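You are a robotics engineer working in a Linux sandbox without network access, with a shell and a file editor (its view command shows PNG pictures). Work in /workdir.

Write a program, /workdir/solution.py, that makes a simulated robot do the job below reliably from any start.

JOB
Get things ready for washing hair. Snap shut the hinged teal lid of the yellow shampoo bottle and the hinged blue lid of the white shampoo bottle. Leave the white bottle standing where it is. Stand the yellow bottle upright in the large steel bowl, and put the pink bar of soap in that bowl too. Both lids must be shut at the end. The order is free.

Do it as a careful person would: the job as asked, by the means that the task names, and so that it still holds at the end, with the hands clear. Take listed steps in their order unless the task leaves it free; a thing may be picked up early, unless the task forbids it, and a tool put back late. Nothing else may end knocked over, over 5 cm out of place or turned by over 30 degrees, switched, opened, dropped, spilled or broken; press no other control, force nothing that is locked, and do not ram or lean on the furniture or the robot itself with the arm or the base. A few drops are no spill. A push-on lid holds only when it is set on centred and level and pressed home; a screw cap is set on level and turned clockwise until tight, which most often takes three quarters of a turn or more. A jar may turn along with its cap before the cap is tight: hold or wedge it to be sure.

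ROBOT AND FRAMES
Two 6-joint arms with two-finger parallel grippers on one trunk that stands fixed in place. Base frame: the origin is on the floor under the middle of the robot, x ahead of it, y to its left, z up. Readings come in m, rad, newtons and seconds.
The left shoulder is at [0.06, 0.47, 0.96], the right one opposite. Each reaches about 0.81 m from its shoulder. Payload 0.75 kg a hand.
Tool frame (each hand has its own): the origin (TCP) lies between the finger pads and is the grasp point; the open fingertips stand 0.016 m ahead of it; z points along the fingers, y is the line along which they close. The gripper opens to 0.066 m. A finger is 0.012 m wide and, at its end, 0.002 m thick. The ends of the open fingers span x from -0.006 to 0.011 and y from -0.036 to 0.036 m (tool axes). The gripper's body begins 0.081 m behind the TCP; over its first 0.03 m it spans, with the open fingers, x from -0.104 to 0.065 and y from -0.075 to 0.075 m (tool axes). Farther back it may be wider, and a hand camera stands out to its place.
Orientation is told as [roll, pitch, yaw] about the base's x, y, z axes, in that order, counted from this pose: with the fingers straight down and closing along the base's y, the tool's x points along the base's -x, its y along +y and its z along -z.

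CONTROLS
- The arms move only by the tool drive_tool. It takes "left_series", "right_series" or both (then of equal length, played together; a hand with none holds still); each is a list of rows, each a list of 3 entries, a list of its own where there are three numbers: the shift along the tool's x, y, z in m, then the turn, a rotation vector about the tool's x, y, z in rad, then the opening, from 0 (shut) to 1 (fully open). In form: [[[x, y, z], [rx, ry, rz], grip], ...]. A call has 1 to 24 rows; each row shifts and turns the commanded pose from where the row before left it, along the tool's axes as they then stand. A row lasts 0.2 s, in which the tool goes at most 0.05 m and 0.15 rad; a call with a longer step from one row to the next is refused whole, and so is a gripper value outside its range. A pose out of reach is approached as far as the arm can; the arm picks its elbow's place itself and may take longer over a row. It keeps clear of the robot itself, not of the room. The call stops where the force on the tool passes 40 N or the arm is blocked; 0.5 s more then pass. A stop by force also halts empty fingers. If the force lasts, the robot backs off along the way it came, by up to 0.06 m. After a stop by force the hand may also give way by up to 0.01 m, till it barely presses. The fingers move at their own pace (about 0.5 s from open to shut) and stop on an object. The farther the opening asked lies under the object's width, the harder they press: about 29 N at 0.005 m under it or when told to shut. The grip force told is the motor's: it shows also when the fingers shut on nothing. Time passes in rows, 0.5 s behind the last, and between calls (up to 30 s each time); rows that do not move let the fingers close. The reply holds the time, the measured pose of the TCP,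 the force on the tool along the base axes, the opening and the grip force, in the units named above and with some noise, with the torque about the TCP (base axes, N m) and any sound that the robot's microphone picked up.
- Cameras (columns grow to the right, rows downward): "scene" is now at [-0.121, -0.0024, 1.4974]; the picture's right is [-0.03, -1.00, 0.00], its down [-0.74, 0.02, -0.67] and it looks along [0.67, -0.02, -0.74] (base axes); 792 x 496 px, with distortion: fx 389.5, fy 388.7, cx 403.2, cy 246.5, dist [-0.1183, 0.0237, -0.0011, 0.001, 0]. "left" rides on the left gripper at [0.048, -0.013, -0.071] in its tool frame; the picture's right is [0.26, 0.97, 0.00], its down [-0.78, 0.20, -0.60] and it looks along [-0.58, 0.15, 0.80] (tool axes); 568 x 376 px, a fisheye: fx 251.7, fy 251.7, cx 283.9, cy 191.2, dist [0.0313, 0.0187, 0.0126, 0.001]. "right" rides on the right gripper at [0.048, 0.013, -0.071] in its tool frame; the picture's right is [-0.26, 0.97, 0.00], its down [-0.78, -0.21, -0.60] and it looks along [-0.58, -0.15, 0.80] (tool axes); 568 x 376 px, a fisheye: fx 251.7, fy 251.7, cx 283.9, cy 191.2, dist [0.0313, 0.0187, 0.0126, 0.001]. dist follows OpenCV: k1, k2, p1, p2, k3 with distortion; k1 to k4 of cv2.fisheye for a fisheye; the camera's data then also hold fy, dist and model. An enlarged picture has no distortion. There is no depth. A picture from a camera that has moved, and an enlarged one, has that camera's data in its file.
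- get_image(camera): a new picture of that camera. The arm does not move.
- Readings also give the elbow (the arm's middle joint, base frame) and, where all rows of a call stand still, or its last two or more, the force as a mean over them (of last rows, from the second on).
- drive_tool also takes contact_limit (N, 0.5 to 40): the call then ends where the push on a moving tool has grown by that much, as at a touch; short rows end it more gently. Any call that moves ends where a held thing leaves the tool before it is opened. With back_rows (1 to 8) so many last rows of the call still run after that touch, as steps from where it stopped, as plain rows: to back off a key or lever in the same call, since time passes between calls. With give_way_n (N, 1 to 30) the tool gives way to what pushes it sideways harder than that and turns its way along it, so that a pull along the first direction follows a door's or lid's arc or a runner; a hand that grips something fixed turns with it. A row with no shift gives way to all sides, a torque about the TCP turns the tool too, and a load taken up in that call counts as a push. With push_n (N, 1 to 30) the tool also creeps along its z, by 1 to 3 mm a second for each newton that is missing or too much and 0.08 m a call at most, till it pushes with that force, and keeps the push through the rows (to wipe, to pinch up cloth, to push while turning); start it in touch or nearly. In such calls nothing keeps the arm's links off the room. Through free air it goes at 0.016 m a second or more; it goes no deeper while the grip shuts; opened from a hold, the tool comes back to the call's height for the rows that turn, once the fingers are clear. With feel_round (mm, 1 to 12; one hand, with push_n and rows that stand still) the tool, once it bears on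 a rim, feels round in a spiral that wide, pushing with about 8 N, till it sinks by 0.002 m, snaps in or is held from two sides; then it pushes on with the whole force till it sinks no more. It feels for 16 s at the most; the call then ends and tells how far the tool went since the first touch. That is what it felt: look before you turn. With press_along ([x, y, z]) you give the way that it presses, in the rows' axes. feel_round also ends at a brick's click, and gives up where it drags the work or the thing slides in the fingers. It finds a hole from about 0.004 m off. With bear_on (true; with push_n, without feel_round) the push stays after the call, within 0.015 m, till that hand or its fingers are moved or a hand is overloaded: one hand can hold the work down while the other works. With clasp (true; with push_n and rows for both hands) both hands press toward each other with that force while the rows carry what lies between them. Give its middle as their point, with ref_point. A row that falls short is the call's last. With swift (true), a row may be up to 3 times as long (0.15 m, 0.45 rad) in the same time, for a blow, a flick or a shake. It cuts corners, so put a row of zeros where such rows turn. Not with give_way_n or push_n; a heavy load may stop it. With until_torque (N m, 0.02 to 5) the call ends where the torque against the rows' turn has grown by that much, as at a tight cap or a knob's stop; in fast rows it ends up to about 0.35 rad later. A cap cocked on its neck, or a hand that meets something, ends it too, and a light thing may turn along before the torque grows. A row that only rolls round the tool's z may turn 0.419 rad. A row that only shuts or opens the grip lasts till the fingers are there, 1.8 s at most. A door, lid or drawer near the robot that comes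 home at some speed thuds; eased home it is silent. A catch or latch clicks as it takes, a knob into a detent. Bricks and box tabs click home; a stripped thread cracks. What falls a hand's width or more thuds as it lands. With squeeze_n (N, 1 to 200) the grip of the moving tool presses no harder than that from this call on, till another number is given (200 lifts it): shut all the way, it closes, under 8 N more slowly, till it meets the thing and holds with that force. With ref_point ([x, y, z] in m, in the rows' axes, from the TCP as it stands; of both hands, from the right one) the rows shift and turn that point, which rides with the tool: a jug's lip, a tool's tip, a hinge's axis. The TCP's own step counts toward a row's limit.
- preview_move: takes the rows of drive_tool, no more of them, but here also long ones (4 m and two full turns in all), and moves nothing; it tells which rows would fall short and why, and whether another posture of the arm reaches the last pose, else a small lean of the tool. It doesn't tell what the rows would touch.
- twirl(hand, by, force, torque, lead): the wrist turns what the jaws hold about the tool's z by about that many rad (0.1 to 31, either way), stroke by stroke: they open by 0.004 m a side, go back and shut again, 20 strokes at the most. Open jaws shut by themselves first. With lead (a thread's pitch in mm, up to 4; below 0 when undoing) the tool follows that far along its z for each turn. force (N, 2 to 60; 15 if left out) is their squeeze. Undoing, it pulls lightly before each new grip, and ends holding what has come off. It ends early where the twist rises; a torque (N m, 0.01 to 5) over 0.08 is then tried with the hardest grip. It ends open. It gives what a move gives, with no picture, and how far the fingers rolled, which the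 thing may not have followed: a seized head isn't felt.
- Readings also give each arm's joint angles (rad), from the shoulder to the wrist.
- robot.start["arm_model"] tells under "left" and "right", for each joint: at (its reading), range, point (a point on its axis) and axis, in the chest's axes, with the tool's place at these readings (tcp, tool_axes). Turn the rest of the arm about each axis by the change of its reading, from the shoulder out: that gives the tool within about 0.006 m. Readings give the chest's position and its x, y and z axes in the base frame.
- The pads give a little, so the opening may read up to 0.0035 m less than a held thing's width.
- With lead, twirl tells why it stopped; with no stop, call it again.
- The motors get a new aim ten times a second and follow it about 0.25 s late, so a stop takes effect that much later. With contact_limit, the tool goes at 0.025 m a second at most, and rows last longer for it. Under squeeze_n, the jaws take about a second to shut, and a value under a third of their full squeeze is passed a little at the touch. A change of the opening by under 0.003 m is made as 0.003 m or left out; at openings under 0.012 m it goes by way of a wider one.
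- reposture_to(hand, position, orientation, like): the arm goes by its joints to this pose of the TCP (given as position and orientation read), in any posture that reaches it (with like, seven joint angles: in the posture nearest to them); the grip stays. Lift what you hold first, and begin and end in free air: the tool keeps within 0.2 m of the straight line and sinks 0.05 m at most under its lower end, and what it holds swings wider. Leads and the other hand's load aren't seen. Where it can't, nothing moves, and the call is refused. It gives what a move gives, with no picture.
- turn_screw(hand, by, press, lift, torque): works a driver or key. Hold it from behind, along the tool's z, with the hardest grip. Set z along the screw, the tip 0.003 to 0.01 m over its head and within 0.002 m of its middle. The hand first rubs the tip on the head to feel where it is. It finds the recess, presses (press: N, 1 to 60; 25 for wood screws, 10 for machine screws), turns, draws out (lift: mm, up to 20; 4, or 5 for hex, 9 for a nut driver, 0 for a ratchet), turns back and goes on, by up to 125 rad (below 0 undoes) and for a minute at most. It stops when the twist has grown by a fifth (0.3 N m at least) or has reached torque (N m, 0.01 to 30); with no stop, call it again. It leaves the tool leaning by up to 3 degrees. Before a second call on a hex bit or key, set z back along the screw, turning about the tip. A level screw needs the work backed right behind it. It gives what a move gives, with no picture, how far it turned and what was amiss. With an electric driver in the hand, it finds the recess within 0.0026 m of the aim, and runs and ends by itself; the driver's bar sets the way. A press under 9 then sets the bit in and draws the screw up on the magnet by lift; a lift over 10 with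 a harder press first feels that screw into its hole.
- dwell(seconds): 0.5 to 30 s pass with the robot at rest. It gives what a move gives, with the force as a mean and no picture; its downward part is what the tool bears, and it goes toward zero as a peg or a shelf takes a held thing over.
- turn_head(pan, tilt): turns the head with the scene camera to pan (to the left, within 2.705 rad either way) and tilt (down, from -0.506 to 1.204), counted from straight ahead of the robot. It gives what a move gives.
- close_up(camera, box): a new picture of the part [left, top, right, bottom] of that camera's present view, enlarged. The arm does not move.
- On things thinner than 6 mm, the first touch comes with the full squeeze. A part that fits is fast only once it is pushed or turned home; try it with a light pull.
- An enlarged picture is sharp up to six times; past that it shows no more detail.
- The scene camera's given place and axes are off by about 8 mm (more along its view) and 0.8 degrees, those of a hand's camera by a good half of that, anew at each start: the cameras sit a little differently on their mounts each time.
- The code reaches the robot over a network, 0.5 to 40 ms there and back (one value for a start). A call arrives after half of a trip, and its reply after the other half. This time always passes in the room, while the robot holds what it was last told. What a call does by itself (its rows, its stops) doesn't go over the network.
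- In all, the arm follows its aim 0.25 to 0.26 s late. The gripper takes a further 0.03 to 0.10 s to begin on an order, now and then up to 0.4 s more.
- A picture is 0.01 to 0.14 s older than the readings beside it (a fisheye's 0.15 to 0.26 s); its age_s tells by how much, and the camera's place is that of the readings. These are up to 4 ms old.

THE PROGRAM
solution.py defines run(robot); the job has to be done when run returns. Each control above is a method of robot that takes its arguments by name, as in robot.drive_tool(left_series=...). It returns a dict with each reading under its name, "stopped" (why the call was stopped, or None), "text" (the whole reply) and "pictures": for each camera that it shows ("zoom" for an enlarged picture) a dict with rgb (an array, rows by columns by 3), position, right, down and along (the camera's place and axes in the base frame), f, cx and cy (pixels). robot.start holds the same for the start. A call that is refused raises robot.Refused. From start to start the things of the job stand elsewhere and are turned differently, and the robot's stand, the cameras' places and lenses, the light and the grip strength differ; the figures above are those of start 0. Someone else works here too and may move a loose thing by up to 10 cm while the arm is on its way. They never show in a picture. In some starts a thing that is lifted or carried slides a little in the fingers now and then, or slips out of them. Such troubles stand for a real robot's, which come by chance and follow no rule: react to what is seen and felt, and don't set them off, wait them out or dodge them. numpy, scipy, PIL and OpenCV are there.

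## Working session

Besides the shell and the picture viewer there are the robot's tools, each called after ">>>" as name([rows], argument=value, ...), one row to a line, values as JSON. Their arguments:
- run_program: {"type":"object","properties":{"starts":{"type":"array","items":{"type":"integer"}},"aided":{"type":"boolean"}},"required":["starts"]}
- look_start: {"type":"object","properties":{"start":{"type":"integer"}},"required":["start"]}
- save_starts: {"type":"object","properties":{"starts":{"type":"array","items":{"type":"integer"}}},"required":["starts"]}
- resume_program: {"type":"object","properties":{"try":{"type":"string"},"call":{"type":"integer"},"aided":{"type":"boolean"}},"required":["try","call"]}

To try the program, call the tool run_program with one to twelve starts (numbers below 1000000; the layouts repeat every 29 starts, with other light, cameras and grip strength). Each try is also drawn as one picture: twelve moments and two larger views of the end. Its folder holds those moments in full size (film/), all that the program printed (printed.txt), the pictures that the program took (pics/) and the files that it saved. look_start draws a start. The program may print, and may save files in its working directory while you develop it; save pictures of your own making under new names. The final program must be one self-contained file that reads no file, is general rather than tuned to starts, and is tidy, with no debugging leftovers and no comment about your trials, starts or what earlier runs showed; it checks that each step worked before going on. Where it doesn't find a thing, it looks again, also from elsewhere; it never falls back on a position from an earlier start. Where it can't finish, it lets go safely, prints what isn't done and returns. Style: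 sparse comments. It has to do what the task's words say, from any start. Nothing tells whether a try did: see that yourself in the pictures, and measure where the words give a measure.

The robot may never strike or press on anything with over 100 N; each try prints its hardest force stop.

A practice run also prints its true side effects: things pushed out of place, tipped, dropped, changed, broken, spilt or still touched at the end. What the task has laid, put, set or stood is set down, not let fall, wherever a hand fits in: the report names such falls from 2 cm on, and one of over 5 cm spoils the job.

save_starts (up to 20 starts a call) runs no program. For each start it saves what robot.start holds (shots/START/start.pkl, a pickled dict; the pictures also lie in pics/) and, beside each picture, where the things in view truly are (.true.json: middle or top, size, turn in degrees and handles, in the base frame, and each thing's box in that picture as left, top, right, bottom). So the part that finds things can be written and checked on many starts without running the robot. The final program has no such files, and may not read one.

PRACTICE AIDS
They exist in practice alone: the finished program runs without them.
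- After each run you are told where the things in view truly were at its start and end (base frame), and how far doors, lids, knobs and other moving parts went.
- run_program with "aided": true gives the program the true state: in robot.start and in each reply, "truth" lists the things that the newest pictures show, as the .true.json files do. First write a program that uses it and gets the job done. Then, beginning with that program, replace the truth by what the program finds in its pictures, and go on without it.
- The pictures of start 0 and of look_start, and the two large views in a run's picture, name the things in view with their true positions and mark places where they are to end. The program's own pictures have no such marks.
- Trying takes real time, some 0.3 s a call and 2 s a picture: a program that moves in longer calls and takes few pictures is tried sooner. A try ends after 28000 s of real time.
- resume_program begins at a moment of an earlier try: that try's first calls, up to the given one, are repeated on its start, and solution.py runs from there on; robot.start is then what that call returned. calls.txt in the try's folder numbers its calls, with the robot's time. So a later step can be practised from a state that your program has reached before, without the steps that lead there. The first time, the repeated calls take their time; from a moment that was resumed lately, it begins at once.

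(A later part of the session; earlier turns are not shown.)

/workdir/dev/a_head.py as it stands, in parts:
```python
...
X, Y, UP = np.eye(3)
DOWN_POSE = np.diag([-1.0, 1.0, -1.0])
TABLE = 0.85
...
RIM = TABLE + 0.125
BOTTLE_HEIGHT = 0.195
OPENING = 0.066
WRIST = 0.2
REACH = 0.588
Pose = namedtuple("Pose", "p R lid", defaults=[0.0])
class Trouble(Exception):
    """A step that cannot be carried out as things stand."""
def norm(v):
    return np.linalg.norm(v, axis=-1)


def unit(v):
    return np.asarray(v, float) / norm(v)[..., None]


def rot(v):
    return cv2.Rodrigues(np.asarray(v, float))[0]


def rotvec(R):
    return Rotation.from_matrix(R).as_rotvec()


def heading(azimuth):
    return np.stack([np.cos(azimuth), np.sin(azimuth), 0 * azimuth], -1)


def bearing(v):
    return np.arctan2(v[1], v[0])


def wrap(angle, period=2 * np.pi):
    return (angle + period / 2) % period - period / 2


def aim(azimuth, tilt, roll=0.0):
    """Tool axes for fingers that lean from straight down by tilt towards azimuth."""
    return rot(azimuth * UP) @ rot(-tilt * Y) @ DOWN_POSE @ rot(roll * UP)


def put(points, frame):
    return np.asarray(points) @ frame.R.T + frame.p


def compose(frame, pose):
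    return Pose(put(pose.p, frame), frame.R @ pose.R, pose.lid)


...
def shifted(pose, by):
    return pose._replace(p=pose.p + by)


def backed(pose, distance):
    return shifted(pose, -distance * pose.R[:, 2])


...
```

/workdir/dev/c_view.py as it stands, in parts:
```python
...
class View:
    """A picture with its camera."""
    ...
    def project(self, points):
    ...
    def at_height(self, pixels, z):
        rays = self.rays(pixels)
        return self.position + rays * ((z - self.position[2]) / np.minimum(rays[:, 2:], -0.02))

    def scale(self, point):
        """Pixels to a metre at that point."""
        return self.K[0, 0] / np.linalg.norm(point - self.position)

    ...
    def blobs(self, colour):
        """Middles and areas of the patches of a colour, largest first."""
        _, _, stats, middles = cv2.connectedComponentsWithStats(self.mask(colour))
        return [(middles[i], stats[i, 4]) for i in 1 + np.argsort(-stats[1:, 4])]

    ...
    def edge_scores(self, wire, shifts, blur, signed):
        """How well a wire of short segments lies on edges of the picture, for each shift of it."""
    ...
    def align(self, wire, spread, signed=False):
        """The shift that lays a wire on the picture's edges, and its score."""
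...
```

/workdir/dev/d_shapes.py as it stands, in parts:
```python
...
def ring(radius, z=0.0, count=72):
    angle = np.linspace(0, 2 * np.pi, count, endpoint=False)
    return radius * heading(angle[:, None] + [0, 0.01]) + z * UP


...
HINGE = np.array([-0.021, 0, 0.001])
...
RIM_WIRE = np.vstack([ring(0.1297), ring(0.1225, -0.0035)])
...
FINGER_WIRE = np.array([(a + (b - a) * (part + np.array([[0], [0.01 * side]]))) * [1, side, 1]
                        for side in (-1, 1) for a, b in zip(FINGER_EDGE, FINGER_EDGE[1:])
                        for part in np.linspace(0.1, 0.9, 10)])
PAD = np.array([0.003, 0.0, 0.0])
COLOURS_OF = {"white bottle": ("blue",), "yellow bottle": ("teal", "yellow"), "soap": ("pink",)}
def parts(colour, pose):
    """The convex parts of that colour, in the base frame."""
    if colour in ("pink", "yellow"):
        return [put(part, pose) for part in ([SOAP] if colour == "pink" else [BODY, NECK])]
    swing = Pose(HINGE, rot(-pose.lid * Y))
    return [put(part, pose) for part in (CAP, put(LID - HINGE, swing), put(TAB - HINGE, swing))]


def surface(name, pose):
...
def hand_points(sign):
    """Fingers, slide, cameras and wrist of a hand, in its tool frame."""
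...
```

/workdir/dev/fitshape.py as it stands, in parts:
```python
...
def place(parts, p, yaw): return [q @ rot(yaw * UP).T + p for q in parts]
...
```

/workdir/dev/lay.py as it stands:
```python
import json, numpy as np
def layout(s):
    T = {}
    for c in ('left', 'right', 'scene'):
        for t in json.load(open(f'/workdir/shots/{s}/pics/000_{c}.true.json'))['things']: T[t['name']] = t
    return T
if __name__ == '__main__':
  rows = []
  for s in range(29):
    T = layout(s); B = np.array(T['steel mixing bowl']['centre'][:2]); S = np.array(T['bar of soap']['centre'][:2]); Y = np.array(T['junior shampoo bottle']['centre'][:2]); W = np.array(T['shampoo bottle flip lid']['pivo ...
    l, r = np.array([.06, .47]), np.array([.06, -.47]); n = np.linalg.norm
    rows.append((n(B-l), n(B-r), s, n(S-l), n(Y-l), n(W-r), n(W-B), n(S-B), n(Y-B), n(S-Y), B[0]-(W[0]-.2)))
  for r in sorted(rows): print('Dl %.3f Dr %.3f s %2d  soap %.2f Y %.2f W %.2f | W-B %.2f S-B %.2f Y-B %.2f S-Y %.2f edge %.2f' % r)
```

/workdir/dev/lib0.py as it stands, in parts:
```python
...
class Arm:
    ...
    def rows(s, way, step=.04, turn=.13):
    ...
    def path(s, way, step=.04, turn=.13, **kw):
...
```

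```bash
cd /workdir
cp dev/b_arm.py dev/old_b_arm.py; cp dev/dbg.py dev/old_dbg.py
cat > dev/b_arm.py <<'EOF'
class Arm:
    """One arm: its kinematics, and moves that lead the joints through their friction."""

    def __init__(self, robot, side):
        self.robot, self.side = robot, side
        self.sign = 1 if side == "left" else -1
        model, chest = robot.start["arm_model"][side], np.array(robot.start["chest position"])
        self.used = [i for i, (low, high) in enumerate(model["range"]) if high > low]
        self.q0 = np.array(model["at"])[self.used]
        self.low, self.high = np.array(model["range"])[self.used].T
        self.points = np.array(model["point"])[self.used] + chest
        self.axes = unit(np.array(model["axis"])[self.used])
        self.tool0 = Pose(model["tcp"] + chest, Rotation.from_matrix(np.transpose(model["tool_axes"])).as_matrix())
        self.shoulder = self.points[1]
        self.body = hand_points(self.sign)
        self.grip, self.heard = 1.0, ""
        self.read(robot.start)
        self.command, self.lead = self.q, np.zeros(6)

    def read(self, reply):
        turned = Rotation.from_euler("xyz", reply[self.side + "_orientation"]).as_matrix()
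        self.pose = Pose(np.array(reply[self.side + "_position"]), turned @ DOWN_POSE)
        self.opening = reply[self.side + "_opening"]
        self.heard += str(reply.get("heard") or "")
        self.q = self.solve(self.pose, np.array(reply[self.side + "_joint angles"])[self.used])[0]

    def chain(self, q):
        """The tool's pose, and each joint's axis and place."""
        R, t, axes, points = np.eye(3), np.zeros(3), [], []
        for axis, point, turn in zip(self.axes, self.points, q - self.q0):
            axes.append(R @ axis)
            points.append(R @ point + t)
            R = R @ rot(axis * turn)
            t = points[-1] - R @ point
        return compose(Pose(t, R), self.tool0), np.array(axes), np.array(points)

    def tool(self, q):
        return self.chain(q)[0]

    def solve(self, goal, q):
        for _ in range(40):
            tool, axes, points = self.chain(q)
            error = np.r_[goal.p - tool.p, WRIST * rotvec(goal.R @ tool.R.T)]
            if norm(error) < 1e-4:
                break
            J = np.vstack([np.cross(axes, tool.p - points).T, WRIST * axes.T])
            step = np.linalg.solve(J.T @ J + 2e-5 * np.eye(6), J.T @ error)
            q = np.clip(q + step * min(1.0, 0.4 / np.abs(step).max()), self.low, self.high)
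        return q, norm(error)

    def stretch(self, pose):
        return norm(backed(pose, WRIST).p - self.shoulder)

    def azimuth(self, point):
        return bearing(point - self.shoulder)

    def posture(self, pose):
        """Joint angles for a pose, with the forearm rolled least; None if out of reach."""
        if not 0.2 < self.stretch(pose) < REACH + 0.008:
            return None
        wrist = backed(pose, WRIST).p
        q = np.array([-self.sign * self.azimuth(wrist), 0, 1.2, 0, 0, 0])
        for _ in range(7):
            straight, axes, points = self.chain(q)
            q[:3] += np.clip(np.linalg.solve(np.cross(axes[:3], points[4] - points[:3]).T, wrist - points[4]), -0.5, 0.5)
        a, b, c = Rotation.from_matrix(straight.R.T @ pose.R @ rot(1e-4 * Y)).as_euler("ZYZ")
        signs = np.sign(np.sum(axes[3:] * straight.R.T[[2, 1, 2]], 1))
        both = [np.r_[q[:3], wrap(signs * angles)] for angles in ((a, b, c), (a + np.pi, -b, c + np.pi))]
        both = [q for q in both if np.all((q > self.low + 0.1) & (q < self.high - 0.1))]
        return min(both, key=lambda q: abs(q[3]) + 0.5 * abs(q[5]), default=None)

    def straight(self, way, q, step=0.03, turn=0.11):
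        """Joint angles along straight lines through the poses of way."""
        track, last = [], self.tool(q)
        for goal in way:
            swing = rotvec(goal.R @ last.R.T)
            count = int(max(norm(goal.p - last.p) / step, norm(swing) / turn)) + 1
            for part in np.arange(1, count + 1) / count:
                q, miss = self.solve(Pose(last.p + part * (goal.p - last.p), rot(part * swing) @ last.R), q)
                if miss > 0.003:
                    raise Trouble(f"the {self.side} arm cannot reach there")
                track.append(q)
            last = goal
        return track

    def jointwise(self, postures, step):
        """Joint angles along straight lines in joint space."""
        track, last = [], self.q
        for q in postures:
            count = int(np.max(np.abs(q - last) / [step / 0.7, step / 0.7, step / 0.5, 0.14, 0.11, 0.14])) + 1
            track += list(np.linspace(last, q, count + 1)[1:])
            last = q
        return track

    def friction(self, q):
        """Each joint's sag and the half-width of its dead band."""
        tool, _, points = self.chain(q)
        levers = (np.array([points[2], points[4], tool.p]) - self.shoulder) @ heading(self.azimuth(points[4]))
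        lever = levers @ [0.35, 0.4, 0.25]
        return (np.array([0, 40 * lever, 0, 0, 3, 0]) / 1000,
                np.array([3.5, 10.5 + 23 * lever, 8.5, 4.5, 5, 4.5]) / 1000)

    def send(self, commands, **options):
        """Drive the commanded pose through these joint angles."""
        rows, (p, R, _) = [], self.tool(self.command)
        for goal in map(self.tool, commands):
            swing = rotvec(R.T @ goal.R)
            count = int(max(norm(goal.p - p) / 0.048, norm(swing) / 0.145)) + 1
            for _ in range(count):
                rows.append([(R.T @ (goal.p - p) / count).tolist(), (swing / count).tolist(), self.grip])
                R = R @ rot(swing / count)
            p = goal.p
        for first in range(0, len(rows), 24):
            reply = self.robot.drive_tool(**{self.side + "_series": rows[first:first + 24]}, **options)
            self.read(reply)
            if reply["stopped"]:
                sag, band = self.friction(self.q)
                self.command, self.lead = self.q, np.clip(sag / band, -1, 1)
                raise Trouble(f"the {self.side} arm was stopped: {reply['stopped']}")
        self.command = commands[-1]

    def follow(self, track, touching=False):
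        commands, last, lead = [], self.q, self.lead
        for i, q in enumerate(track):
            ahead = track[min(i + 1, len(track) - 1)] - last
            lead = np.where(np.abs(ahead) > 0.002, np.sign(ahead), lead)
            sag, band = self.friction(q)
            if i == 0 and np.any(np.abs(lead - self.lead)[:3] > 0.5) and not touching:
                commands.append(self.q - sag + 0.9 * lead * band)
            commands.append(q - sag + lead * band)
            last = q
        self.lead = lead
        self.send(commands + commands[-1:])
        if not touching:
            self.command = self.q - sag + lead * band

    def move(self, *way, step=0.03, within=None, touching=False):
        """Straight moves through the poses; with within, the last is corrected until it is that near."""
        self.follow(self.straight(way, self.q, step), touching)
        for _ in range(2):
            if within and norm(self.pose.p - way[-1].p) > within:
                self.follow(self.straight(way[-1:], self.q, step))

    def nudge(self, by):
        """Shift the commanded pose, whatever the hand bears on."""
        self.send([self.solve(shifted(self.tool(self.command), by), self.command)[0]])

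    def set_grip(self, grip):
        self.grip = grip
        self.send([self.command] * 3)


EOF
cat > dev/e_eyes.py <<'EOF'
class Eyes:
    """Finds the things, and keeps their last known poses."""

    def __init__(self, robot, arms):
        self.robot = robot
        self.arms = {arm.side: arm for arm in arms}
        self.things = {}
        self.scene_shift = np.zeros(3)
        self.mounts = {side: (np.zeros(3), 0.5) for side in self.arms}
        for side, picture in robot.start["pictures"].items():
            if side in self.arms:
                self.check_mount(self.arms[side], picture)

    def check_mount(self, arm, picture):
        """Learn from the open fingertips where the hand's camera really sits."""
        if arm.opening > OPENING - 0.001:
            shift, score = View(picture).align(put(FINGER_WIRE, arm.pose), 0.014, signed=True)
            if score > self.mounts[arm.side][1]:
                self.mounts[arm.side] = (-arm.pose.R.T @ shift, score)

    def view(self, camera, box=None):
        reply = self.robot.get_image(camera=camera) if box is None else self.robot.close_up(camera=camera, box=box)
        picture = reply["pictures"][camera if box is None else "zoom"]
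        if camera == "scene":
            return View(picture, self.scene_shift)
        arm = self.arms[camera]
        arm.read(reply)
        if box is None and self.mounts[camera][1] < 0.8:
            self.check_mount(arm, picture)
        return View(picture, arm.pose.R @ self.mounts[camera][0])

    def zoom(self, camera, view, points, margin):
        pixels, margin = view.project(points), margin * view.scale(points.mean(0))
        box = np.r_[np.maximum(pixels.min(0) - margin, 0), np.minimum(pixels.max(0) + margin, view.size - 1)]
        if np.any(box[2:] - box[:2] < 12):
            return view
        return self.view(camera, box.astype(int).tolist())

    def find_bowl(self, view):
        """Locate the rim; as its height is known, that also corrects the scene camera."""
        places = np.array(list(product(np.arange(0.25, 0.8, 0.005), np.arange(-0.45, 0.45, 0.005), [RIM])))
        middle = places[view.edge_scores(ring(0.126), places, 1.2, False).argmax()]
        shift, score = self.zoom("scene", view, RIM_WIRE[:, 0] + middle, 0.015).align(RIM_WIRE + middle, 0.012)
        if score < 0.42:
            return None
        correction = -shift[2] * UP
        self.scene_shift = self.scene_shift + correction
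        view.position += correction
        return Pose(middle + shift + correction, np.eye(3))

    def find(self, name, camera, view):
        """Search a view for a thing that stands or lies on the table or in the bowl."""
        soap = name == "soap"
        height = TABLE + (0.017 if soap else BOTTLE_HEIGHT + 0.001)
        tip = {"soap": 0.1, "white bottle": 0.015, "yellow bottle": 0.08}[name]
        slack = np.array([0.03, 0.03, 0.004, tip, tip, 1, 0.5])
        if camera != "scene":
            slack[2:5] = 0.02, 0.1, 0.1
        for pixel, area in view.blobs(COLOURS_OF[name][0])[:4]:
            p = view.at_height(pixel, height + 0.005)[0] - 0.005 * UP
            if area < (0.016 * view.scale(p)) ** 2 or not (0.15 < p[0] < 0.85 and abs(p[1]) < 0.7):
                continue
            guesses = [Pose(p, rot(yaw * UP), lid) for yaw in np.arange(4 if soap else 8) * np.pi / 4
                       for lid in ([0] if soap else [0.1, 1.8])]
            outline = np.vstack([part for colour in COLOURS_OF[name] for part in parts(colour, guesses[0])])
            close = self.zoom(camera, view, outline, 0.045)
            known = self.things.get(name)
            for tries in ([known] if known and norm(known.p - p) < 0.06 else []), guesses:
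                pose, quality = fit([close], name, tries, slack) if tries else (None, 0)
                if quality > 0.55:
                    return pose
        return None

    def survey(self, names):
        """Look for things with the scene camera; returns those that were not found."""
        view = self.view("scene")
        for name in names:
            pose = self.find_bowl(view) if name == "bowl" else self.find(name, "scene", view)
            if pose:
                self.things[name] = pose
                names = [other for other in names if other != name]
        return names

    def look(self, arm, name, expected=None, slack=(0.015, 0.015, 0.015, 0.08, 0.08, 0.15, 0.4)):
        """Measure a thing that should be near a hand, with that hand's camera."""
        expected = expected or self.things[name]
        pose, quality = fit([self.view(arm.side)], name, [expected], np.array(slack))
        if quality < 0.45 or norm(pose.p - expected.p) > 0.035:
            raise Trouble(f"the {name} is not where it was")
        self.things[name] = pose
        return pose


EOF
cat > dev/f_job.py <<'EOF'
def level(pose):
    """The same place and heading, upright."""
    return pose._replace(R=rot(bearing(pose.R[:, 0]) * UP))


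def hand_at(point, R, local=PAD):
    """The tool pose that brings a point of the hand to a point in the room."""
    return Pose(point - R @ local, R)


def cheapest(options, what):
    cost, choice = min(options, key=lambda option: option[0], default=(np.inf, None))
    if cost == np.inf:
        raise Trouble(f"there is no safe way to {what}")
    return choice


class Room:
    """The known things as obstacles, for checking and choosing motions."""

    def __init__(self, things, without=()):
        clouds = [surface(name, pose) for name, pose in things.items() if name not in without]
        self.tree = cKDTree(np.vstack(clouds + [np.zeros(3)]))

    def clearance(self, arm, track, load=None):
        gap = 0.06
        for q in track:
            tool, _, joints = arm.chain(q)
            body = put(arm.body if load is None else np.vstack([arm.body, load]), tool)
            gap = min(gap, self.tree.query(body, distance_upper_bound=0.06)[0].min(),
                      self.tree.query(np.linspace(joints[2], joints[4], 10), distance_upper_bound=0.1)[0].min() - 0.045,
                      put(arm.body[arm.body[:, 2] < -0.03], tool)[:, 2].min() - TABLE)
        return gap

    def cost(self, arm, way, margin, load=None):
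        """How awkward it is to drive through way; infinite if out of reach or too near anything."""
        q = arm.posture(way[0]) if max(map(arm.stretch, way)) < REACH else None
        if q is None:
            return np.inf
        try:
            track = np.array([q] + arm.straight(way[1:], q, 0.03, 0.2))
        except Trouble:
            return np.inf
        gap = self.clearance(arm, track, load)
        if gap < margin:
            return np.inf
        return (40 * max(0, margin + 0.018 - gap) + 2 * max(0, 0.35 - np.abs(track[:, 4]).min())
                + 0.3 * np.ptp(track[:, 3]) + 2 * max(0, 0.85 - track[:, 2].min())
                + max(0, np.abs(track[:, 3:]).max() - 2.0))

    def travel(self, arm, goal, load=None):
        """Go to a distant pose by the joints, raising the arm as far as the things require."""
        q = arm.posture(goal)
        if q is None:
            raise Trouble(f"the {arm.side} arm cannot reach there")
        wanted = min(0.045, self.clearance(arm, [arm.q, q], load) - 0.004)
        routes = []
        for lift in (0, 0.12, 0.25, 0.4, 0.6):
            up = np.array([0, -lift, 0, 0, 0, 0])
            track = arm.jointwise([arm.q + up, q + up, q] if lift else [q], 0.04 if load is None else 0.028)
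            routes.append((self.clearance(arm, track, load), track))
            if routes[-1][0] >= wanted:
                break
        gap, track = max(routes, key=lambda route: route[0])
        if gap < min(wanted, 0.01):
            raise Trouble(f"the {arm.side} arm has no clear way")
        arm.follow(track)
        if norm(arm.pose.p - goal.p) > 0.01 or norm(rotvec(arm.pose.R @ goal.R.T)) > 0.06:
            arm.move(goal)


class Job:
    def __init__(self, robot):
        self.robot = robot
        self.left, self.right = self.arms = Arm(robot, "left"), Arm(robot, "right")
        self.eyes = Eyes(robot, self.arms)
        self.things = self.eyes.things
        self.snapped = set()

    def room(self, *without):
        return Room(self.things, without)

    def nearer_arm(self, name):
        return min(self.arms, key=lambda arm: norm(self.things[name].p - arm.shoulder))

    def park(self, arm):
        goal = Pose(np.array([0.25, 0.52 * arm.sign, 1.2]), aim(0, 0))
        if norm(arm.pose.p - goal.p) > 0.02:
            self.room().travel(arm, goal)

    def close_in(self, arm, name, goal_for, distances):
        """Approach along the fingers, measuring the thing anew at each distance."""
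        self.room().travel(arm, backed(goal_for(self.things[name]), distances[0]))
        for distance in distances[1:]:
            arm.move(backed(goal_for(self.eyes.look(arm, name)), distance), step=0.015, within=0.003)

    # The lids

    @staticmethod
    def sweep_way(bottle, azimuth, tilt):
        """Poses in which the open hand's rear finger swings the lid over."""
        bottle = level(bottle)
        off = wrap(azimuth - bearing(bottle.R[:, 0]))
        side = -1 if off > 0 else 1
        R = aim(azimuth, tilt, side * 0.35 * abs(np.sin(off)))
        past = np.interp(abs(off), [0.8, 2.2], [0, 0.016]) * heading(azimuth)
        near_edge = side * np.interp(abs(off), [1.4, 1.85], [0, 0.018])
        return [hand_at(put(HINGE + [ahead, near_edge, height], bottle) + past, R, PAD + [0, -side * OPENING / 2, 0.016])
                for ahead, height in ((-0.036, 0.012), (-0.01, 0.025), (0.01, 0.027), (0.026, 0.021))]

    def plan_sweep(self, arm, name):
        bottle = self.things[name]
        lid_open, lid_shut = self.room(), Room({**self.things, name: bottle._replace(lid=0)})
        options = []
        for swing, tilt in product(np.radians(np.arange(-100, 101, 10)), np.radians([55, 66])):
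            azimuth = arm.azimuth(bottle.p) + swing
            off = abs(wrap(azimuth - bearing(bottle.R[:, 0])))
            if off < 2.3:
                way = self.sweep_way(bottle, azimuth, tilt)
                cost = lid_open.cost(arm, [backed(way[0], 0.07), way[0]], 0.004) + lid_shut.cost(arm, way, 0.003)
                options.append((cost + 0.25 * swing ** 2 + 0.5 * off ** 2, (azimuth, tilt)))
        return cheapest(options, f"swing the {name}'s lid")

    def sweep(self, arm, name):
        plan = self.plan_sweep(arm, name)
        self.close_in(arm, name, lambda bottle: self.sweep_way(bottle, *plan)[0], (0.07, 0.025, 0))
        arm.move(*self.sweep_way(self.things[name], *plan)[1:], step=0.006)
        arm.move(shifted(backed(arm.pose, 0.025), 0.03 * UP))
        self.things[name] = self.things[name]._replace(lid=0.3)

    @staticmethod
    def press_way(bottle, R, lever):
        return [hand_at(put(HINGE + [ahead, 0, height], level(bottle)), R, np.array([0.009, 0, 0.016]))
                for ahead, height in ((0.026, 0.06), (0.026, 0.032), (lever, 0.016))]

    def plan_press(self, arm, name):
        bottle, others = self.things[name], self.room(name)
        options = []
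        for swing, tilt in product(np.radians([0, -20, 20]), np.radians([25, 33, 41, 49, 57])):
            R = aim(arm.azimuth(bottle.p) + swing, tilt)
            options.append((others.cost(arm, self.press_way(bottle, R, 0.035), 0.015) + abs(swing) + tilt, R))
        return cheapest(options, f"press the {name}'s lid")

    def press(self, arm, name, lever):
        R = self.plan_press(arm, name)
        self.room().travel(arm, self.press_way(self.things[name], R, lever)[0])
        if self.eyes.look(arm, name).lid > 0.65:
            raise Trouble(f"the {name}'s lid has not swung over")
        arm.grip, arm.heard = 0.0, ""
        arm.move(self.press_way(self.things[name], R, lever)[1], step=0.01, within=0.002)
        above, _, touch = self.press_way(self.eyes.look(arm, name), R, lever)
        arm.move(touch, step=0.005, touching=True)
        try:
            for _ in range(14):
                if "click" in arm.heard or arm.pose.p[2] < touch.p[2] - 0.018:
                    break
                arm.nudge(-0.004 * UP + 0.4 * (touch.p - arm.pose.p) * [1, 1, 0])
        finally:
            if "click" in arm.heard:
                self.snapped.add(name)
            arm.move(above, step=0.012, touching=True)
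            arm.set_grip(1.0)
        if name not in self.snapped:
            raise Trouble(f"the {name}'s lid did not click")
        self.things[name] = self.things[name]._replace(lid=0.0)

    def shut(self, name, attempt):
        arm = self.nearer_arm(name)
        if self.things[name].lid > 0.6:
            self.sweep(arm, name)
        self.press(arm, name, 0.035 + 0.003 * (attempt % 2))


EOF
cat > dev/dbg.py <<'EOF'
import sys, pickle, time, traceback
np.set_printoptions(precision=3, suppress=True, linewidth=220)
TRUTH = {}
NAMES = {'soap': 'bar of soap', 'yellow bottle': 'junior shampoo bottle', 'white bottle': 'shampoo bottle', 'bowl': 'steel mixing bowl'}
LOG = open('log.txt', 'w', buffering=1) if __name__ != '__main__' else sys.stdout
def log(*a): print(*a, file=LOG)
def note(rep):
    t = rep.get('truth')
    if isinstance(t, dict): t = t.get('things', t)
    if t is not None:
        TRUTH.clear(); TRUTH.update({x['name']: x for x in t})
    return rep
def tstate():
    out = []
    for k, n in NAMES.items():
        t = TRUTH.get(n); l = TRUTH.get(n + ' flip lid')
        if t and k != 'white bottle': out.append(f"{k[0]}{t['centre']} y{t['yaw']:.0f} t{t['tilt']}")
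        if t and k == 'white bottle' and t['tilt']: out.append(f"wtilt {t['tilt']}")
        if l: out.append(f"{k[0]}lid {l['now']}")
    return ' '.join(out)
class Spy:
    def __init__(self, robot): self.r = robot; self.start = note(robot.start); self.Refused = robot.Refused; self.last = robot.start; self.n = 0
    def __getattr__(self, k):
        f = getattr(self.r, k)
        def g(*a, **kw):
            self.last = note(f(*a, **kw)); self.n += 1
            if self.last.get('stopped') or self.last.get('heard'): log(f'  !! call {self.n}', self.last.get('stopped'), self.last.get('heard'), self.last['left_force'], self.last['right_force'])
            return self.last
        return g
_follow = Arm.follow
def follow(self, track, *a, **k):
    _follow(self, track, *a, **k); g = self.tool(track[-1]); r = self.robot.last
    log(f"  #{self.robot.n} {self.side[0]} t={r['t']} to", g.p, 'err', np.round((self.pose.p - g.p) * 1e3, 1), f"{np.degrees(norm(rotvec(self.pose.R @ g.R.T))):.1f}d F", np.round(r[self.side + '_force']), 'q', np.round(self.q[2:], 2), 'dq %.2f' % np.abs(self.q - track[-1]).max(), 'op', self.opening, tstate())
Arm.follow = follow
_nudge = Arm.nudge
def nudge(self, by):
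    _nudge(self, by); log(f'  #{self.robot.n} nudge', self.pose.p * 1e3, np.round(self.robot.last[self.side + '_force']), tstate())
Arm.nudge = nudge
def true_pose(name):
    t = TRUTH.get(NAMES[name]); l = TRUTH.get(NAMES[name] + ' flip lid')
    if l:
        ax = unit(l['axis']); u = unit(np.cross(UP, ax)); return np.array(l['pivot']) + .021 * u - .001 * UP, bearing(u), l['now']
    if t and name == 'soap': return np.array(t['centre']), np.radians(t['yaw']), 0
    if t and name != 'bowl': return np.array(t['centre']) + .098 * UP, np.radians(t['yaw'] - 90), None
_fit = fit; COUNT = [0]
def fit(views, name, guesses, slack):
    t0 = time.time(); pose, q = _fit(views, name, guesses, slack); COUNT[0] += 1; tp = true_pose(name)
    if pose is None: log(f'  fit{COUNT[0]} {name}: nothing')
    else: log(f'  fit{COUNT[0]} {name} q={q:.2f} p', pose.p, f'yaw {np.degrees(bearing(pose.R[:, 0])):.0f} up', np.round(np.degrees(pose.R[:2, 2]), 1), f'lid {np.degrees(pose.lid):.0f} moved', np.round((pose.p - guesses[0].p) * 1e3, 1), *(('| err', np.round((pose.p - tp[0]) * 1e3, 1), f'{np.degrees(wrap(bearing(pose.R[:, 0]) - tp[1], np.pi)):.1f}d lid', tp[2]) if tp else ()), f'{time.time() - t0:.1f}s')
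    ims = []
    for view in views:
        im = (np.clip(view.rgb, 0, 1) ** .7 * 255).astype(np.uint8)[:, :, ::-1].copy(); P = pose or guesses[0]
        for c in COLOURS_OF[name]:
            for part in parts(c, P): cv2.polylines(im, [cv2.convexHull((np.clip(view.project(part), -3e3, 3e3) * 16).astype(np.int32))], True, (0, 0, 255), 1, cv2.LINE_AA, 4)
            pts = np.vstack(parts(c, P)); r = view.outline(c, pts.mean(0), .6 * norm(pts - pts.mean(0)).max() + slack[0])
            for u in view.project(view.position + r): cv2.circle(im, tuple(np.round(u).astype(int)), 1, (0, 255, 0), -1)
        ims.append(cv2.resize(im, (568, 376)))
    cv2.imwrite(f'fit{COUNT[0]:02d}.jpg', np.vstack(ims))
    return pose, q
def traced(cls, *names):
    for n in names:
        def wrap_(f, n=n):
            def g(self, *a, **k):
                t0 = time.time(); log(f'> {n}', *[x for x in a if isinstance(x, (str, int, float))])
                try: r = f(self, *a, **k)
                except Trouble as e: log(f'< {n} TROUBLE {e}'); raise
                if n.startswith(('plan', 'find_bowl')): log(f'< {n} {time.time() - t0:.1f}s', str(r).replace('\n', '')[:330])
                return r
            return g
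        setattr(cls, n, wrap_(getattr(cls, n)))
traced(Job, *[n for n, f in vars(Job).items() if callable(f) and not isinstance(f, staticmethod) and n not in ('__init__', 'room', 'nearer_arm', 'park', 'close_in', 'in_bowl', 'undone')])
traced(Eyes, 'find_bowl')
_run = run
def run(robot):
    try: _run(Spy(robot))
    except Exception: log(traceback.format_exc()); raise
EOF
cat > dev/g_run.py <<'EOF'
def run(robot):
    job = Job(robot)
    for arm in job.arms: job.park(arm)
    robot.turn_head(pan=0, tilt=0.8)
    print(job.eyes.survey(["bowl", "white bottle", "yellow bottle", "soap"]))
    for name in ("white bottle", "yellow bottle"):
        try: job.shut(name, 0)
        except Trouble as t: print(name, t)
        job.park(job.nearer_arm(name))
    print(job.eyes.survey(["bowl", "white bottle", "yellow bottle", "soap"]))


EOF
cat > dev/build.sh <<'EOF'
#!/bin/sh
cd /workdir/dev
cat a_head.py c_view.py d_shapes.py b_arm.py e_eyes.py f_job.py g_run.py > ../solution.py
[ "$1" = dbg ] && cat dbg.py >> ../solution.py
python -c "import ast;ast.parse(open('/workdir/solution.py').read())"
EOF
chmod +x dev/build.sh; dev/build.sh dbg
cat > dev/offline.py <<'EOF'
import sys, pickle, time, types
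sys.path.insert(0, '/workdir/dev')
for f in ('a_head', 'c_view', 'd_shapes', 'b_arm', 'e_eyes', 'f_job'): exec(open(f'/workdir/dev/{f}.py').read())
from lay import layout
np.set_printoptions(precision=3, suppress=True, linewidth=220)
def make(s):
    st = pickle.load(open(f'/workdir/shots/{s}/start.pkl', 'rb')); st['pictures'] = {}
    job = Job(types.SimpleNamespace(start=st)); T = layout(s)
    Yb, S = T['junior shampoo bottle'], T['bar of soap']
    job.things.update({'bowl': Pose(np.r_[T['steel mixing bowl']['centre'][:2], RIM], np.eye(3)),
        'white bottle': Pose(np.array(T['shampoo bottle flip lid']['pivot']) + [.021, 0, -.001], np.eye(3), 1.75),
        'yellow bottle': Pose(np.r_[Yb['centre'][:2], 1.045], rot(np.radians(Yb['yaw'] - 90) * UP), 1.92),
        'soap': Pose(np.array(S['centre']), rot(np.radians(S['yaw']) * UP))})
    return job
EOF
cat > dev/t_plan.py <<'EOF'
exec(open('/workdir/dev/offline.py').read())
for s in range(29):
    job = make(s); out = []; t0 = time.time()
    for name in ('white bottle', 'yellow bottle'):
        arm = job.nearer_arm(name); b = job.things[name]
        try:
            az, tilt = job.plan_sweep(arm, name); R = job.plan_press(arm, name)
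            out.append('swing %4.0f off %4.0f tilt %.0f q5 %5.2f press %.0f' % (*np.degrees([wrap(az - arm.azimuth(b.p)), wrap(az - bearing(b.R[:, 0])), tilt]), arm.posture(job.sweep_way(b, az, tilt)[0])[4], np.degrees(np.arccos(-R[2, 2]))))
        except Trouble as t: out.append(str(t))
    print(s, ' | '.join(out), '%.1fs' % (time.time() - t0))
EOF
python dev/t_plan.py
```

```text
0 swing  -20 off    4 tilt 55 q5  0.57 press 33 | swing  -20 off    6 tilt 55 q5  0.61 press 25 0.5s
1 swing  -20 off   -1 tilt 55 q5  0.69 press 33 | swing   20 off   -2 tilt 55 q5  0.57 press 33 0.5s
2 swing  -20 off    3 tilt 55 q5  0.62 press 25 | swing  -70 off   70 tilt 66 q5  1.59 press 25 0.4s
3 swing  -20 off    4 tilt 55 q5  0.57 press 33 | swing   20 off   -1 tilt 55 q5  0.57 press 33 0.4s
4 swing  -20 off   -1 tilt 55 q5  0.69 press 33 | swing  -50 off   37 tilt 66 q5  1.23 press 41 0.4s
5 swing    0 off    5 tilt 55 q5  0.52 press 25 | swing  -60 off   63 tilt 66 q5  1.42 press 33 0.4s
6 swing  -20 off    4 tilt 55 q5  0.57 press 33 | swing  -70 off   37 tilt 66 q5  1.63 press 25 0.4s
7 swing  -30 off    1 tilt 55 q5  0.79 press 33 | swing  -30 off   16 tilt 66 q5  0.84 press 25 0.5s
8 swing  -30 off    1 tilt 55 q5  0.79 press 33 | swing    0 off   11 tilt 55 q5  0.37 press 41 0.5s
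9 swing  -20 off    4 tilt 55 q5  0.57 press 33 | swing   40 off  -12 tilt 66 q5  0.99 press 41 0.4s
10 swing  -20 off    1 tilt 55 q5  0.58 press 25 | swing   30 off  -13 tilt 66 q5  0.78 press 33 0.5s
11 swing  -20 off    3 tilt 55 q5  0.62 press 25 | swing   40 off  -27 tilt 66 q5  1.08 press 25 0.6s
12 swing  -20 off    6 tilt 55 q5  0.58 press 25 | swing  -80 off   79 tilt 66 q5  1.74 press 25 0.4s
13 swing  -20 off   -1 tilt 55 q5  0.69 press 33 | swing   30 off   -3 tilt 66 q5  0.76 press 33 0.5s
14 swing  -20 off    6 tilt 55 q5  0.58 press 25 | swing  -30 off    5 tilt 66 q5  0.81 press 25 0.5s
15 swing  -20 off    6 tilt 55 q5  0.58 press 25 | swing   40 off  -27 tilt 66 q5  1.01 press 41 0.5s
16 swing  -20 off    3 tilt 55 q5  0.62 press 25 | swing    0 off   -5 tilt 55 q5  0.35 press 25 0.6s
17 swing  -20 off    8 tilt 55 q5  0.59 press 41 | swing   40 off   -9 tilt 66 q5  1.00 press 33 0.4s
18 swing  -20 off    2 tilt 55 q5  0.58 press 41 | swing  -40 off   26 tilt 66 q5  1.00 press 41 0.4s
19 swing  -20 off    8 tilt 55 q5  0.59 press 41 | swing   40 off   -8 tilt 66 q5  1.05 press 25 0.5s
20 swing  -20 off   -1 tilt 55 q5  0.87 press 25 | swing  -80 off   74 tilt 55 q5  1.70 press 25 0.5s
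21 swing  -20 off   -1 tilt 55 q5  0.69 press 33 | swing  -30 off   13 tilt 66 q5  0.75 press 41 0.4s
22 swing    0 off   13 tilt 55 q5  0.37 press 41 | swing   40 off  -27 tilt 66 q5  1.02 press 33 0.4s
23 swing  -20 off    6 tilt 55 q5  0.58 press 25 | swing  -70 off   99 tilt 66 q5  1.56 press 25 0.4s
24 swing  -20 off    6 tilt 55 q5  0.58 press 25 | swing  -50 off   23 tilt 55 q5  1.35 press 25 0.5s
25 swing  -20 off   -1 tilt 55 q5  0.69 press 33 | swing  -50 off   52 tilt 55 q5  1.31 press 41 0.4s
26 swing  -20 off    6 tilt 55 q5  0.58 press 25 | swing   30 off  -20 tilt 66 q5  0.90 press 25 0.5s
27 swing  -20 off   -1 tilt 55 q5  0.69 press 33 | swing   40 off  -21 tilt 66 q5  1.00 press 41 0.5s
28 swing  -20 off   -1 tilt 55 q5  0.69 press 33 | swing    0 off    2 tilt 55 q5  0.37 press 33 0.4s
```

>>> run_program(starts=[0,23,25], aided=true)

```text
start 0: the program crashed; ended at 16 s after 11 calls; force stops 0; side effects: none; picture: runs/013_start0/film.png
truly, at the start (base frame, m): shampoo bottle flip lid middle [0.552, -0.24, 1.066], turned to 100.0 degrees (shut 0.0, open 150.0); junior shampoo bottle flip lid middle [0.493, 0.345, 1.064], turned to 110.0 degrees (shut 0.0, open 150.0); junior shampoo bottle middle [0.516, 0.323, 0.947], turned 46.0 degrees; steel mixing bowl middle [0.521, -0.005, 0.912], turned 83.0 degrees; bar of soap middle [0.481, 0.228, 0.865], turned -165.0 degrees; shampoo bottle middle [0.58, -0.24, 0.947], turned 90.0 degrees
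truly, at the end (base frame, m): shampoo bottle flip lid middle [0.552, -0.24, 1.066], turned to 100.0 degrees (shut 0.0, open 150.0); junior shampoo bottle flip lid middle [0.493, 0.345, 1.064], turned to 110.0 degrees (shut 0.0, open 150.0); junior shampoo bottle middle [0.516, 0.323, 0.947], turned 46.0 degrees; steel mixing bowl middle [0.521, -0.005, 0.912], turned 83.0 degrees; bar of soap middle [0.481, 0.228, 0.865], turned -165.0 degrees; shampoo bottle middle [0.58, -0.24, 0.947], turned 90.0 degrees; right table drawer middle [0.608, -0.35, 0.751], slid to 0.0 (shut 0.0, open 0.32); teaspoon measure middle [0.758, -0.435, 0.852], turned -8.0 degrees; funnel middle [0.764, -0.054, 0.963], turned -100.0 degrees; half-teaspoon measure middle [0.755, -0.486, 0.852], turned -2.0 degrees
truly, parts that move: shampoo bottle flip lid turns from 0 (shut) to 150 (open) degrees: 100 at the start, 100 to 100 on the way, 100 at the end; junior shampoo bottle flip lid turns from 0 (shut) to 150 (open) degrees: 110 at the start, 110 to 110 on the way, 110 at the end; right table drawer slides from 0 (shut) to 320 (open) mm: 0 at the start, 0 to 0 on the way, 0 at the end
[]
Traceback (most recent call last):
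  File "solution.py", line 845, in run
    try: _run(Spy(robot))
         ~~~~^^^^^^^^^^^^
  File "solution.py", line 765, in run
    try: job.shut(name, 0)
         ~~~~~~~~^^^^^^^^^
  File "solution.py", line 835, in g
    try: r = f(self, *a, **k)
             ~^^^^^^^^^^^^^^^
  File "solution.py", line 755, in shut
    self.sweep(arm, name)
    ~~~~~~~~~~^^^^^^^^^^^
  File "solution.py", line 835, in g
    try: r = f(self, *a, **k)
             ~^^^^^^^^^^^^^^^
  File "solution.py", line 711, in sweep
    self.close_in(arm, name, lambda bottle: self.sweep_way(bottle, *plan)[0], (0.07, 0.025, 0))
    ~~~~~~~~~~~~~^^^^^^^^^^^^^^^^^^^^^^^^^^^^^^^^^^^^^^^^^^^^^^^^^^^^^^^^^^^^^^^^^^^^^^^^^^^^^^
  File "solution.py", line 680, in close_in
    arm.move(backed(goal_for(self.eyes.look(arm, name)), distance), step=0.015, within=0.003)
                             ~~~~~~~~~~~~~~^^^^^^^^^^^
  File "solution.py", line 579, in look
    pose, quality = fit([self.view(arm.side)], name, [expected], np.array(slack))
                         ~~~~~~~~~^^^^^^^^^^
  File "solution.py", line 519, in view
    arm.read(reply)
    ~~~~~~~~^^^^^^^
  File "solution.py", line 361, in read
    turned = Rotation.from_euler("xyz", reply[self.side + "_orientation"]).as_matrix()
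                                        ~~~~~^^^^^^^^^^^^^^^^^^^^^^^^^^^^
KeyError: 'right_orientation'

start 23: the program crashed; ended at 12 s after 11 calls; force stops 0; side effects: none; picture: runs/013_start23/film.png
truly, at the start (base frame, m): shampoo bottle flip lid middle [0.502, -0.24, 1.066], turned to 100.0 degrees (shut 0.0, open 150.0); junior shampoo bottle flip lid middle [0.535, 0.215, 1.064], turned to 110.0 degrees (shut 0.0, open 150.0); junior shampoo bottle middle [0.505, 0.225, 0.947], turned -108.0 degrees; steel mixing bowl middle [0.472, -0.011, 0.912], turned 160.0 degrees; bar of soap middle [0.385, 0.291, 0.865], turned -125.0 degrees; shampoo bottle middle [0.53, -0.24, 0.947], turned 90.0 degrees
truly, at the end (base frame, m): shampoo bottle flip lid middle [0.502, -0.24, 1.066], turned to 100.0 degrees (shut 0.0, open 150.0); junior shampoo bottle flip lid middle [0.535, 0.215, 1.064], turned to 110.0 degrees (shut 0.0, open 150.0); junior shampoo bottle middle [0.505, 0.225, 0.947], turned -108.0 degrees; steel mixing bowl middle [0.472, -0.011, 0.912], turned 160.0 degrees; bar of soap middle [0.385, 0.291, 0.865], turned -125.0 degrees; shampoo bottle middle [0.53, -0.24, 0.947], turned 90.0 degrees; right table drawer middle [0.558, -0.35, 0.751], slid to 0.0 (shut 0.0, open 0.32); funnel middle [0.714, -0.054, 0.963], turned -100.0 degrees; teaspoon measure middle [0.708, -0.435, 0.852], turned -8.0 degrees; cobalt dropper bottle middle [0.715, -0.049, 0.907], turned -90.0 degrees; half-teaspoon measure middle [0.705, -0.486, 0.852], turned -2.0 degrees
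truly, parts that move: shampoo bottle flip lid turns from 0 (shut) to 150 (open) degrees: 100 at the start, 100 to 100 on the way, 100 at the end; junior shampoo bottle flip lid turns from 0 (shut) to 150 (open) degrees: 110 at the start, 110 to 110 on the way, 110 at the end; right table drawer slides from 0 (shut) to 320 (open) mm: 0 at the start, 0 to 0 on the way, 0 at the end
[]
Traceback (most recent call last):
  File "solution.py", line 845, in run
    try: _run(Spy(robot))
         ~~~~^^^^^^^^^^^^
  File "solution.py", line 765, in run
    try: job.shut(name, 0)
         ~~~~~~~~^^^^^^^^^
  File "solution.py", line 835, in g
    try: r = f(self, *a, **k)
             ~^^^^^^^^^^^^^^^
  File "solution.py", line 755, in shut
    self.sweep(arm, name)
    ~~~~~~~~~~^^^^^^^^^^^
  File "solution.py", line 835, in g
    try: r = f(self, *a, **k)
             ~^^^^^^^^^^^^^^^
  File "solution.py", line 711, in sweep
    self.close_in(arm, name, lambda bottle: self.sweep_way(bottle, *plan)[0], (0.07, 0.025, 0))
    ~~~~~~~~~~~~~^^^^^^^^^^^^^^^^^^^^^^^^^^^^^^^^^^^^^^^^^^^^^^^^^^^^^^^^^^^^^^^^^^^^^^^^^^^^^^
  File "solution.py", line 680, in close_in
    arm.move(backed(goal_for(self.eyes.look(arm, name)), distance), step=0.015, within=0.003)
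                             ~~~~~~~~~~~~~~^^^^^^^^^^^
  File "solution.py", line 579, in look
    pose, quality = fit([self.view(arm.side)], name, [expected], np.array(slack))
                         ~~~~~~~~~^^^^^^^^^^
  File "solution.py", line 519, in view
    arm.read(reply)
    ~~~~~~~~^^^^^^^
  File "solution.py", line 361, in read
    turned = Rotation.from_euler("xyz", reply[self.side + "_orientation"]).as_matrix()
                                        ~~~~~^^^^^^^^^^^^^^^^^^^^^^^^^^^^
KeyError: 'right_orientation'

start 25: the program crashed; ended at 15 s after 11 calls; force stops 0; side effects: none; picture: runs/013_start25/film.png
truly, at the start (base frame, m): shampoo bottle flip lid middle [0.552, -0.29, 1.066], turned to 100.0 degrees (shut 0.0, open 150.0); junior shampoo bottle flip lid middle [0.661, 0.319, 1.064], turned to 110.0 degrees (shut 0.0, open 150.0); junior shampoo bottle middle [0.646, 0.291, 0.947], turned -29.0 degrees; steel mixing bowl middle [0.54, -0.048, 0.912], turned 168.0 degrees; bar of soap middle [0.503, 0.225, 0.865], turned 91.0 degrees; shampoo bottle middle [0.58, -0.29, 0.947], turned 90.0 degrees
truly, at the end (base frame, m): shampoo bottle flip lid middle [0.552, -0.29, 1.066], turned to 100.0 degrees (shut 0.0, open 150.0); junior shampoo bottle flip lid middle [0.661, 0.319, 1.064], turned to 110.0 degrees (shut 0.0, open 150.0); junior shampoo bottle middle [0.646, 0.291, 0.947], turned -29.0 degrees; steel mixing bowl middle [0.54, -0.048, 0.912], turned 168.0 degrees; bar of soap middle [0.503, 0.225, 0.865], turned 91.0 degrees; shampoo bottle middle [0.58, -0.29, 0.947], turned 90.0 degrees; funnel middle [0.764, -0.104, 0.963], turned -100.0 degrees; cobalt dropper bottle middle [0.765, -0.099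, 0.907], turned -90.0 degrees; right table drawer middle [0.608, -0.4, 0.751], slid to 0.0 (shut 0.0, open 0.32); left bulb wall of the blue bottle middle [0.805, -0.172, 0.884], slid to -0.0 (shut 0.0, open 0.004); right bulb wall of the blue bottle middle [0.804, -0.167, 0.884], slid to -0.0 (shut 0.0, open 0.004); teaspoon measure middle [0.758, -0.485, 0.852], turned -8.0 degrees
truly, parts that move: shampoo bottle flip lid turns from 0 (shut) to 150 (open) degrees: 100 at the start, 100 to 100 on the way, 100 at the end; junior shampoo bottle flip lid turns from 0 (shut) to 150 (open) degrees: 110 at the start, 110 to 110 on the way, 110 at the end; right table drawer slides from 0 (shut) to 320 (open) mm: 0 at the start, 0 to 0 on the way, 0 at the end; right bulb wall of the blue bottle slides from 0 (shut) to 4 (open) mm: -0 at the start, -0 to -0 on the way, -0 at the end; left bulb wall of the blue bottle slides from 0 (shut) to 4 (open) mm: -0 at the start, -0 to -0 on the way, -0 at the end
[]
Traceback (most recent call last):
  File "solution.py", line 845, in run
    try: _run(Spy(robot))
         ~~~~^^^^^^^^^^^^
  File "solution.py", line 765, in run
    try: job.shut(name, 0)
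         ~~~~~~~~^^^^^^^^^
  File "solution.py", line 835, in g
    try: r = f(self, *a, **k)
             ~^^^^^^^^^^^^^^^
  File "solution.py", line 755, in shut
    self.sweep(arm, name)
    ~~~~~~~~~~^^^^^^^^^^^
  File "solution.py", line 835, in g
    try: r = f(self, *a, **k)
             ~^^^^^^^^^^^^^^^
  File "solution.py", line 711, in sweep
    self.close_in(arm, name, lambda bottle: self.sweep_way(bottle, *plan)[0], (0.07, 0.025, 0))
    ~~~~~~~~~~~~~^^^^^^^^^^^^^^^^^^^^^^^^^^^^^^^^^^^^^^^^^^^^^^^^^^^^^^^^^^^^^^^^^^^^^^^^^^^^^^
  File "solution.py", line 680, in close_in
    arm.move(backed(goal_for(self.eyes.look(arm, name)), distance), step=0.015, within=0.003)
                             ~~~~~~~~~~~~~~^^^^^^^^^^^
  File "solution.py", line 579, in look
    pose, quality = fit([self.view(arm.side)], name, [expected], np.array(slack))
                         ~~~~~~~~~^^^^^^^^^^
  File "solution.py", line 519, in view
    arm.read(reply)
    ~~~~~~~~^^^^^^^
  File "solution.py", line 361, in read
    turned = Rotation.from_euler("xyz", reply[self.side + "_orientation"]).as_matrix()
                                        ~~~~~^^^^^^^^^^^^^^^^^^^^^^^^^^^^
KeyError: 'right_orientation'
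```

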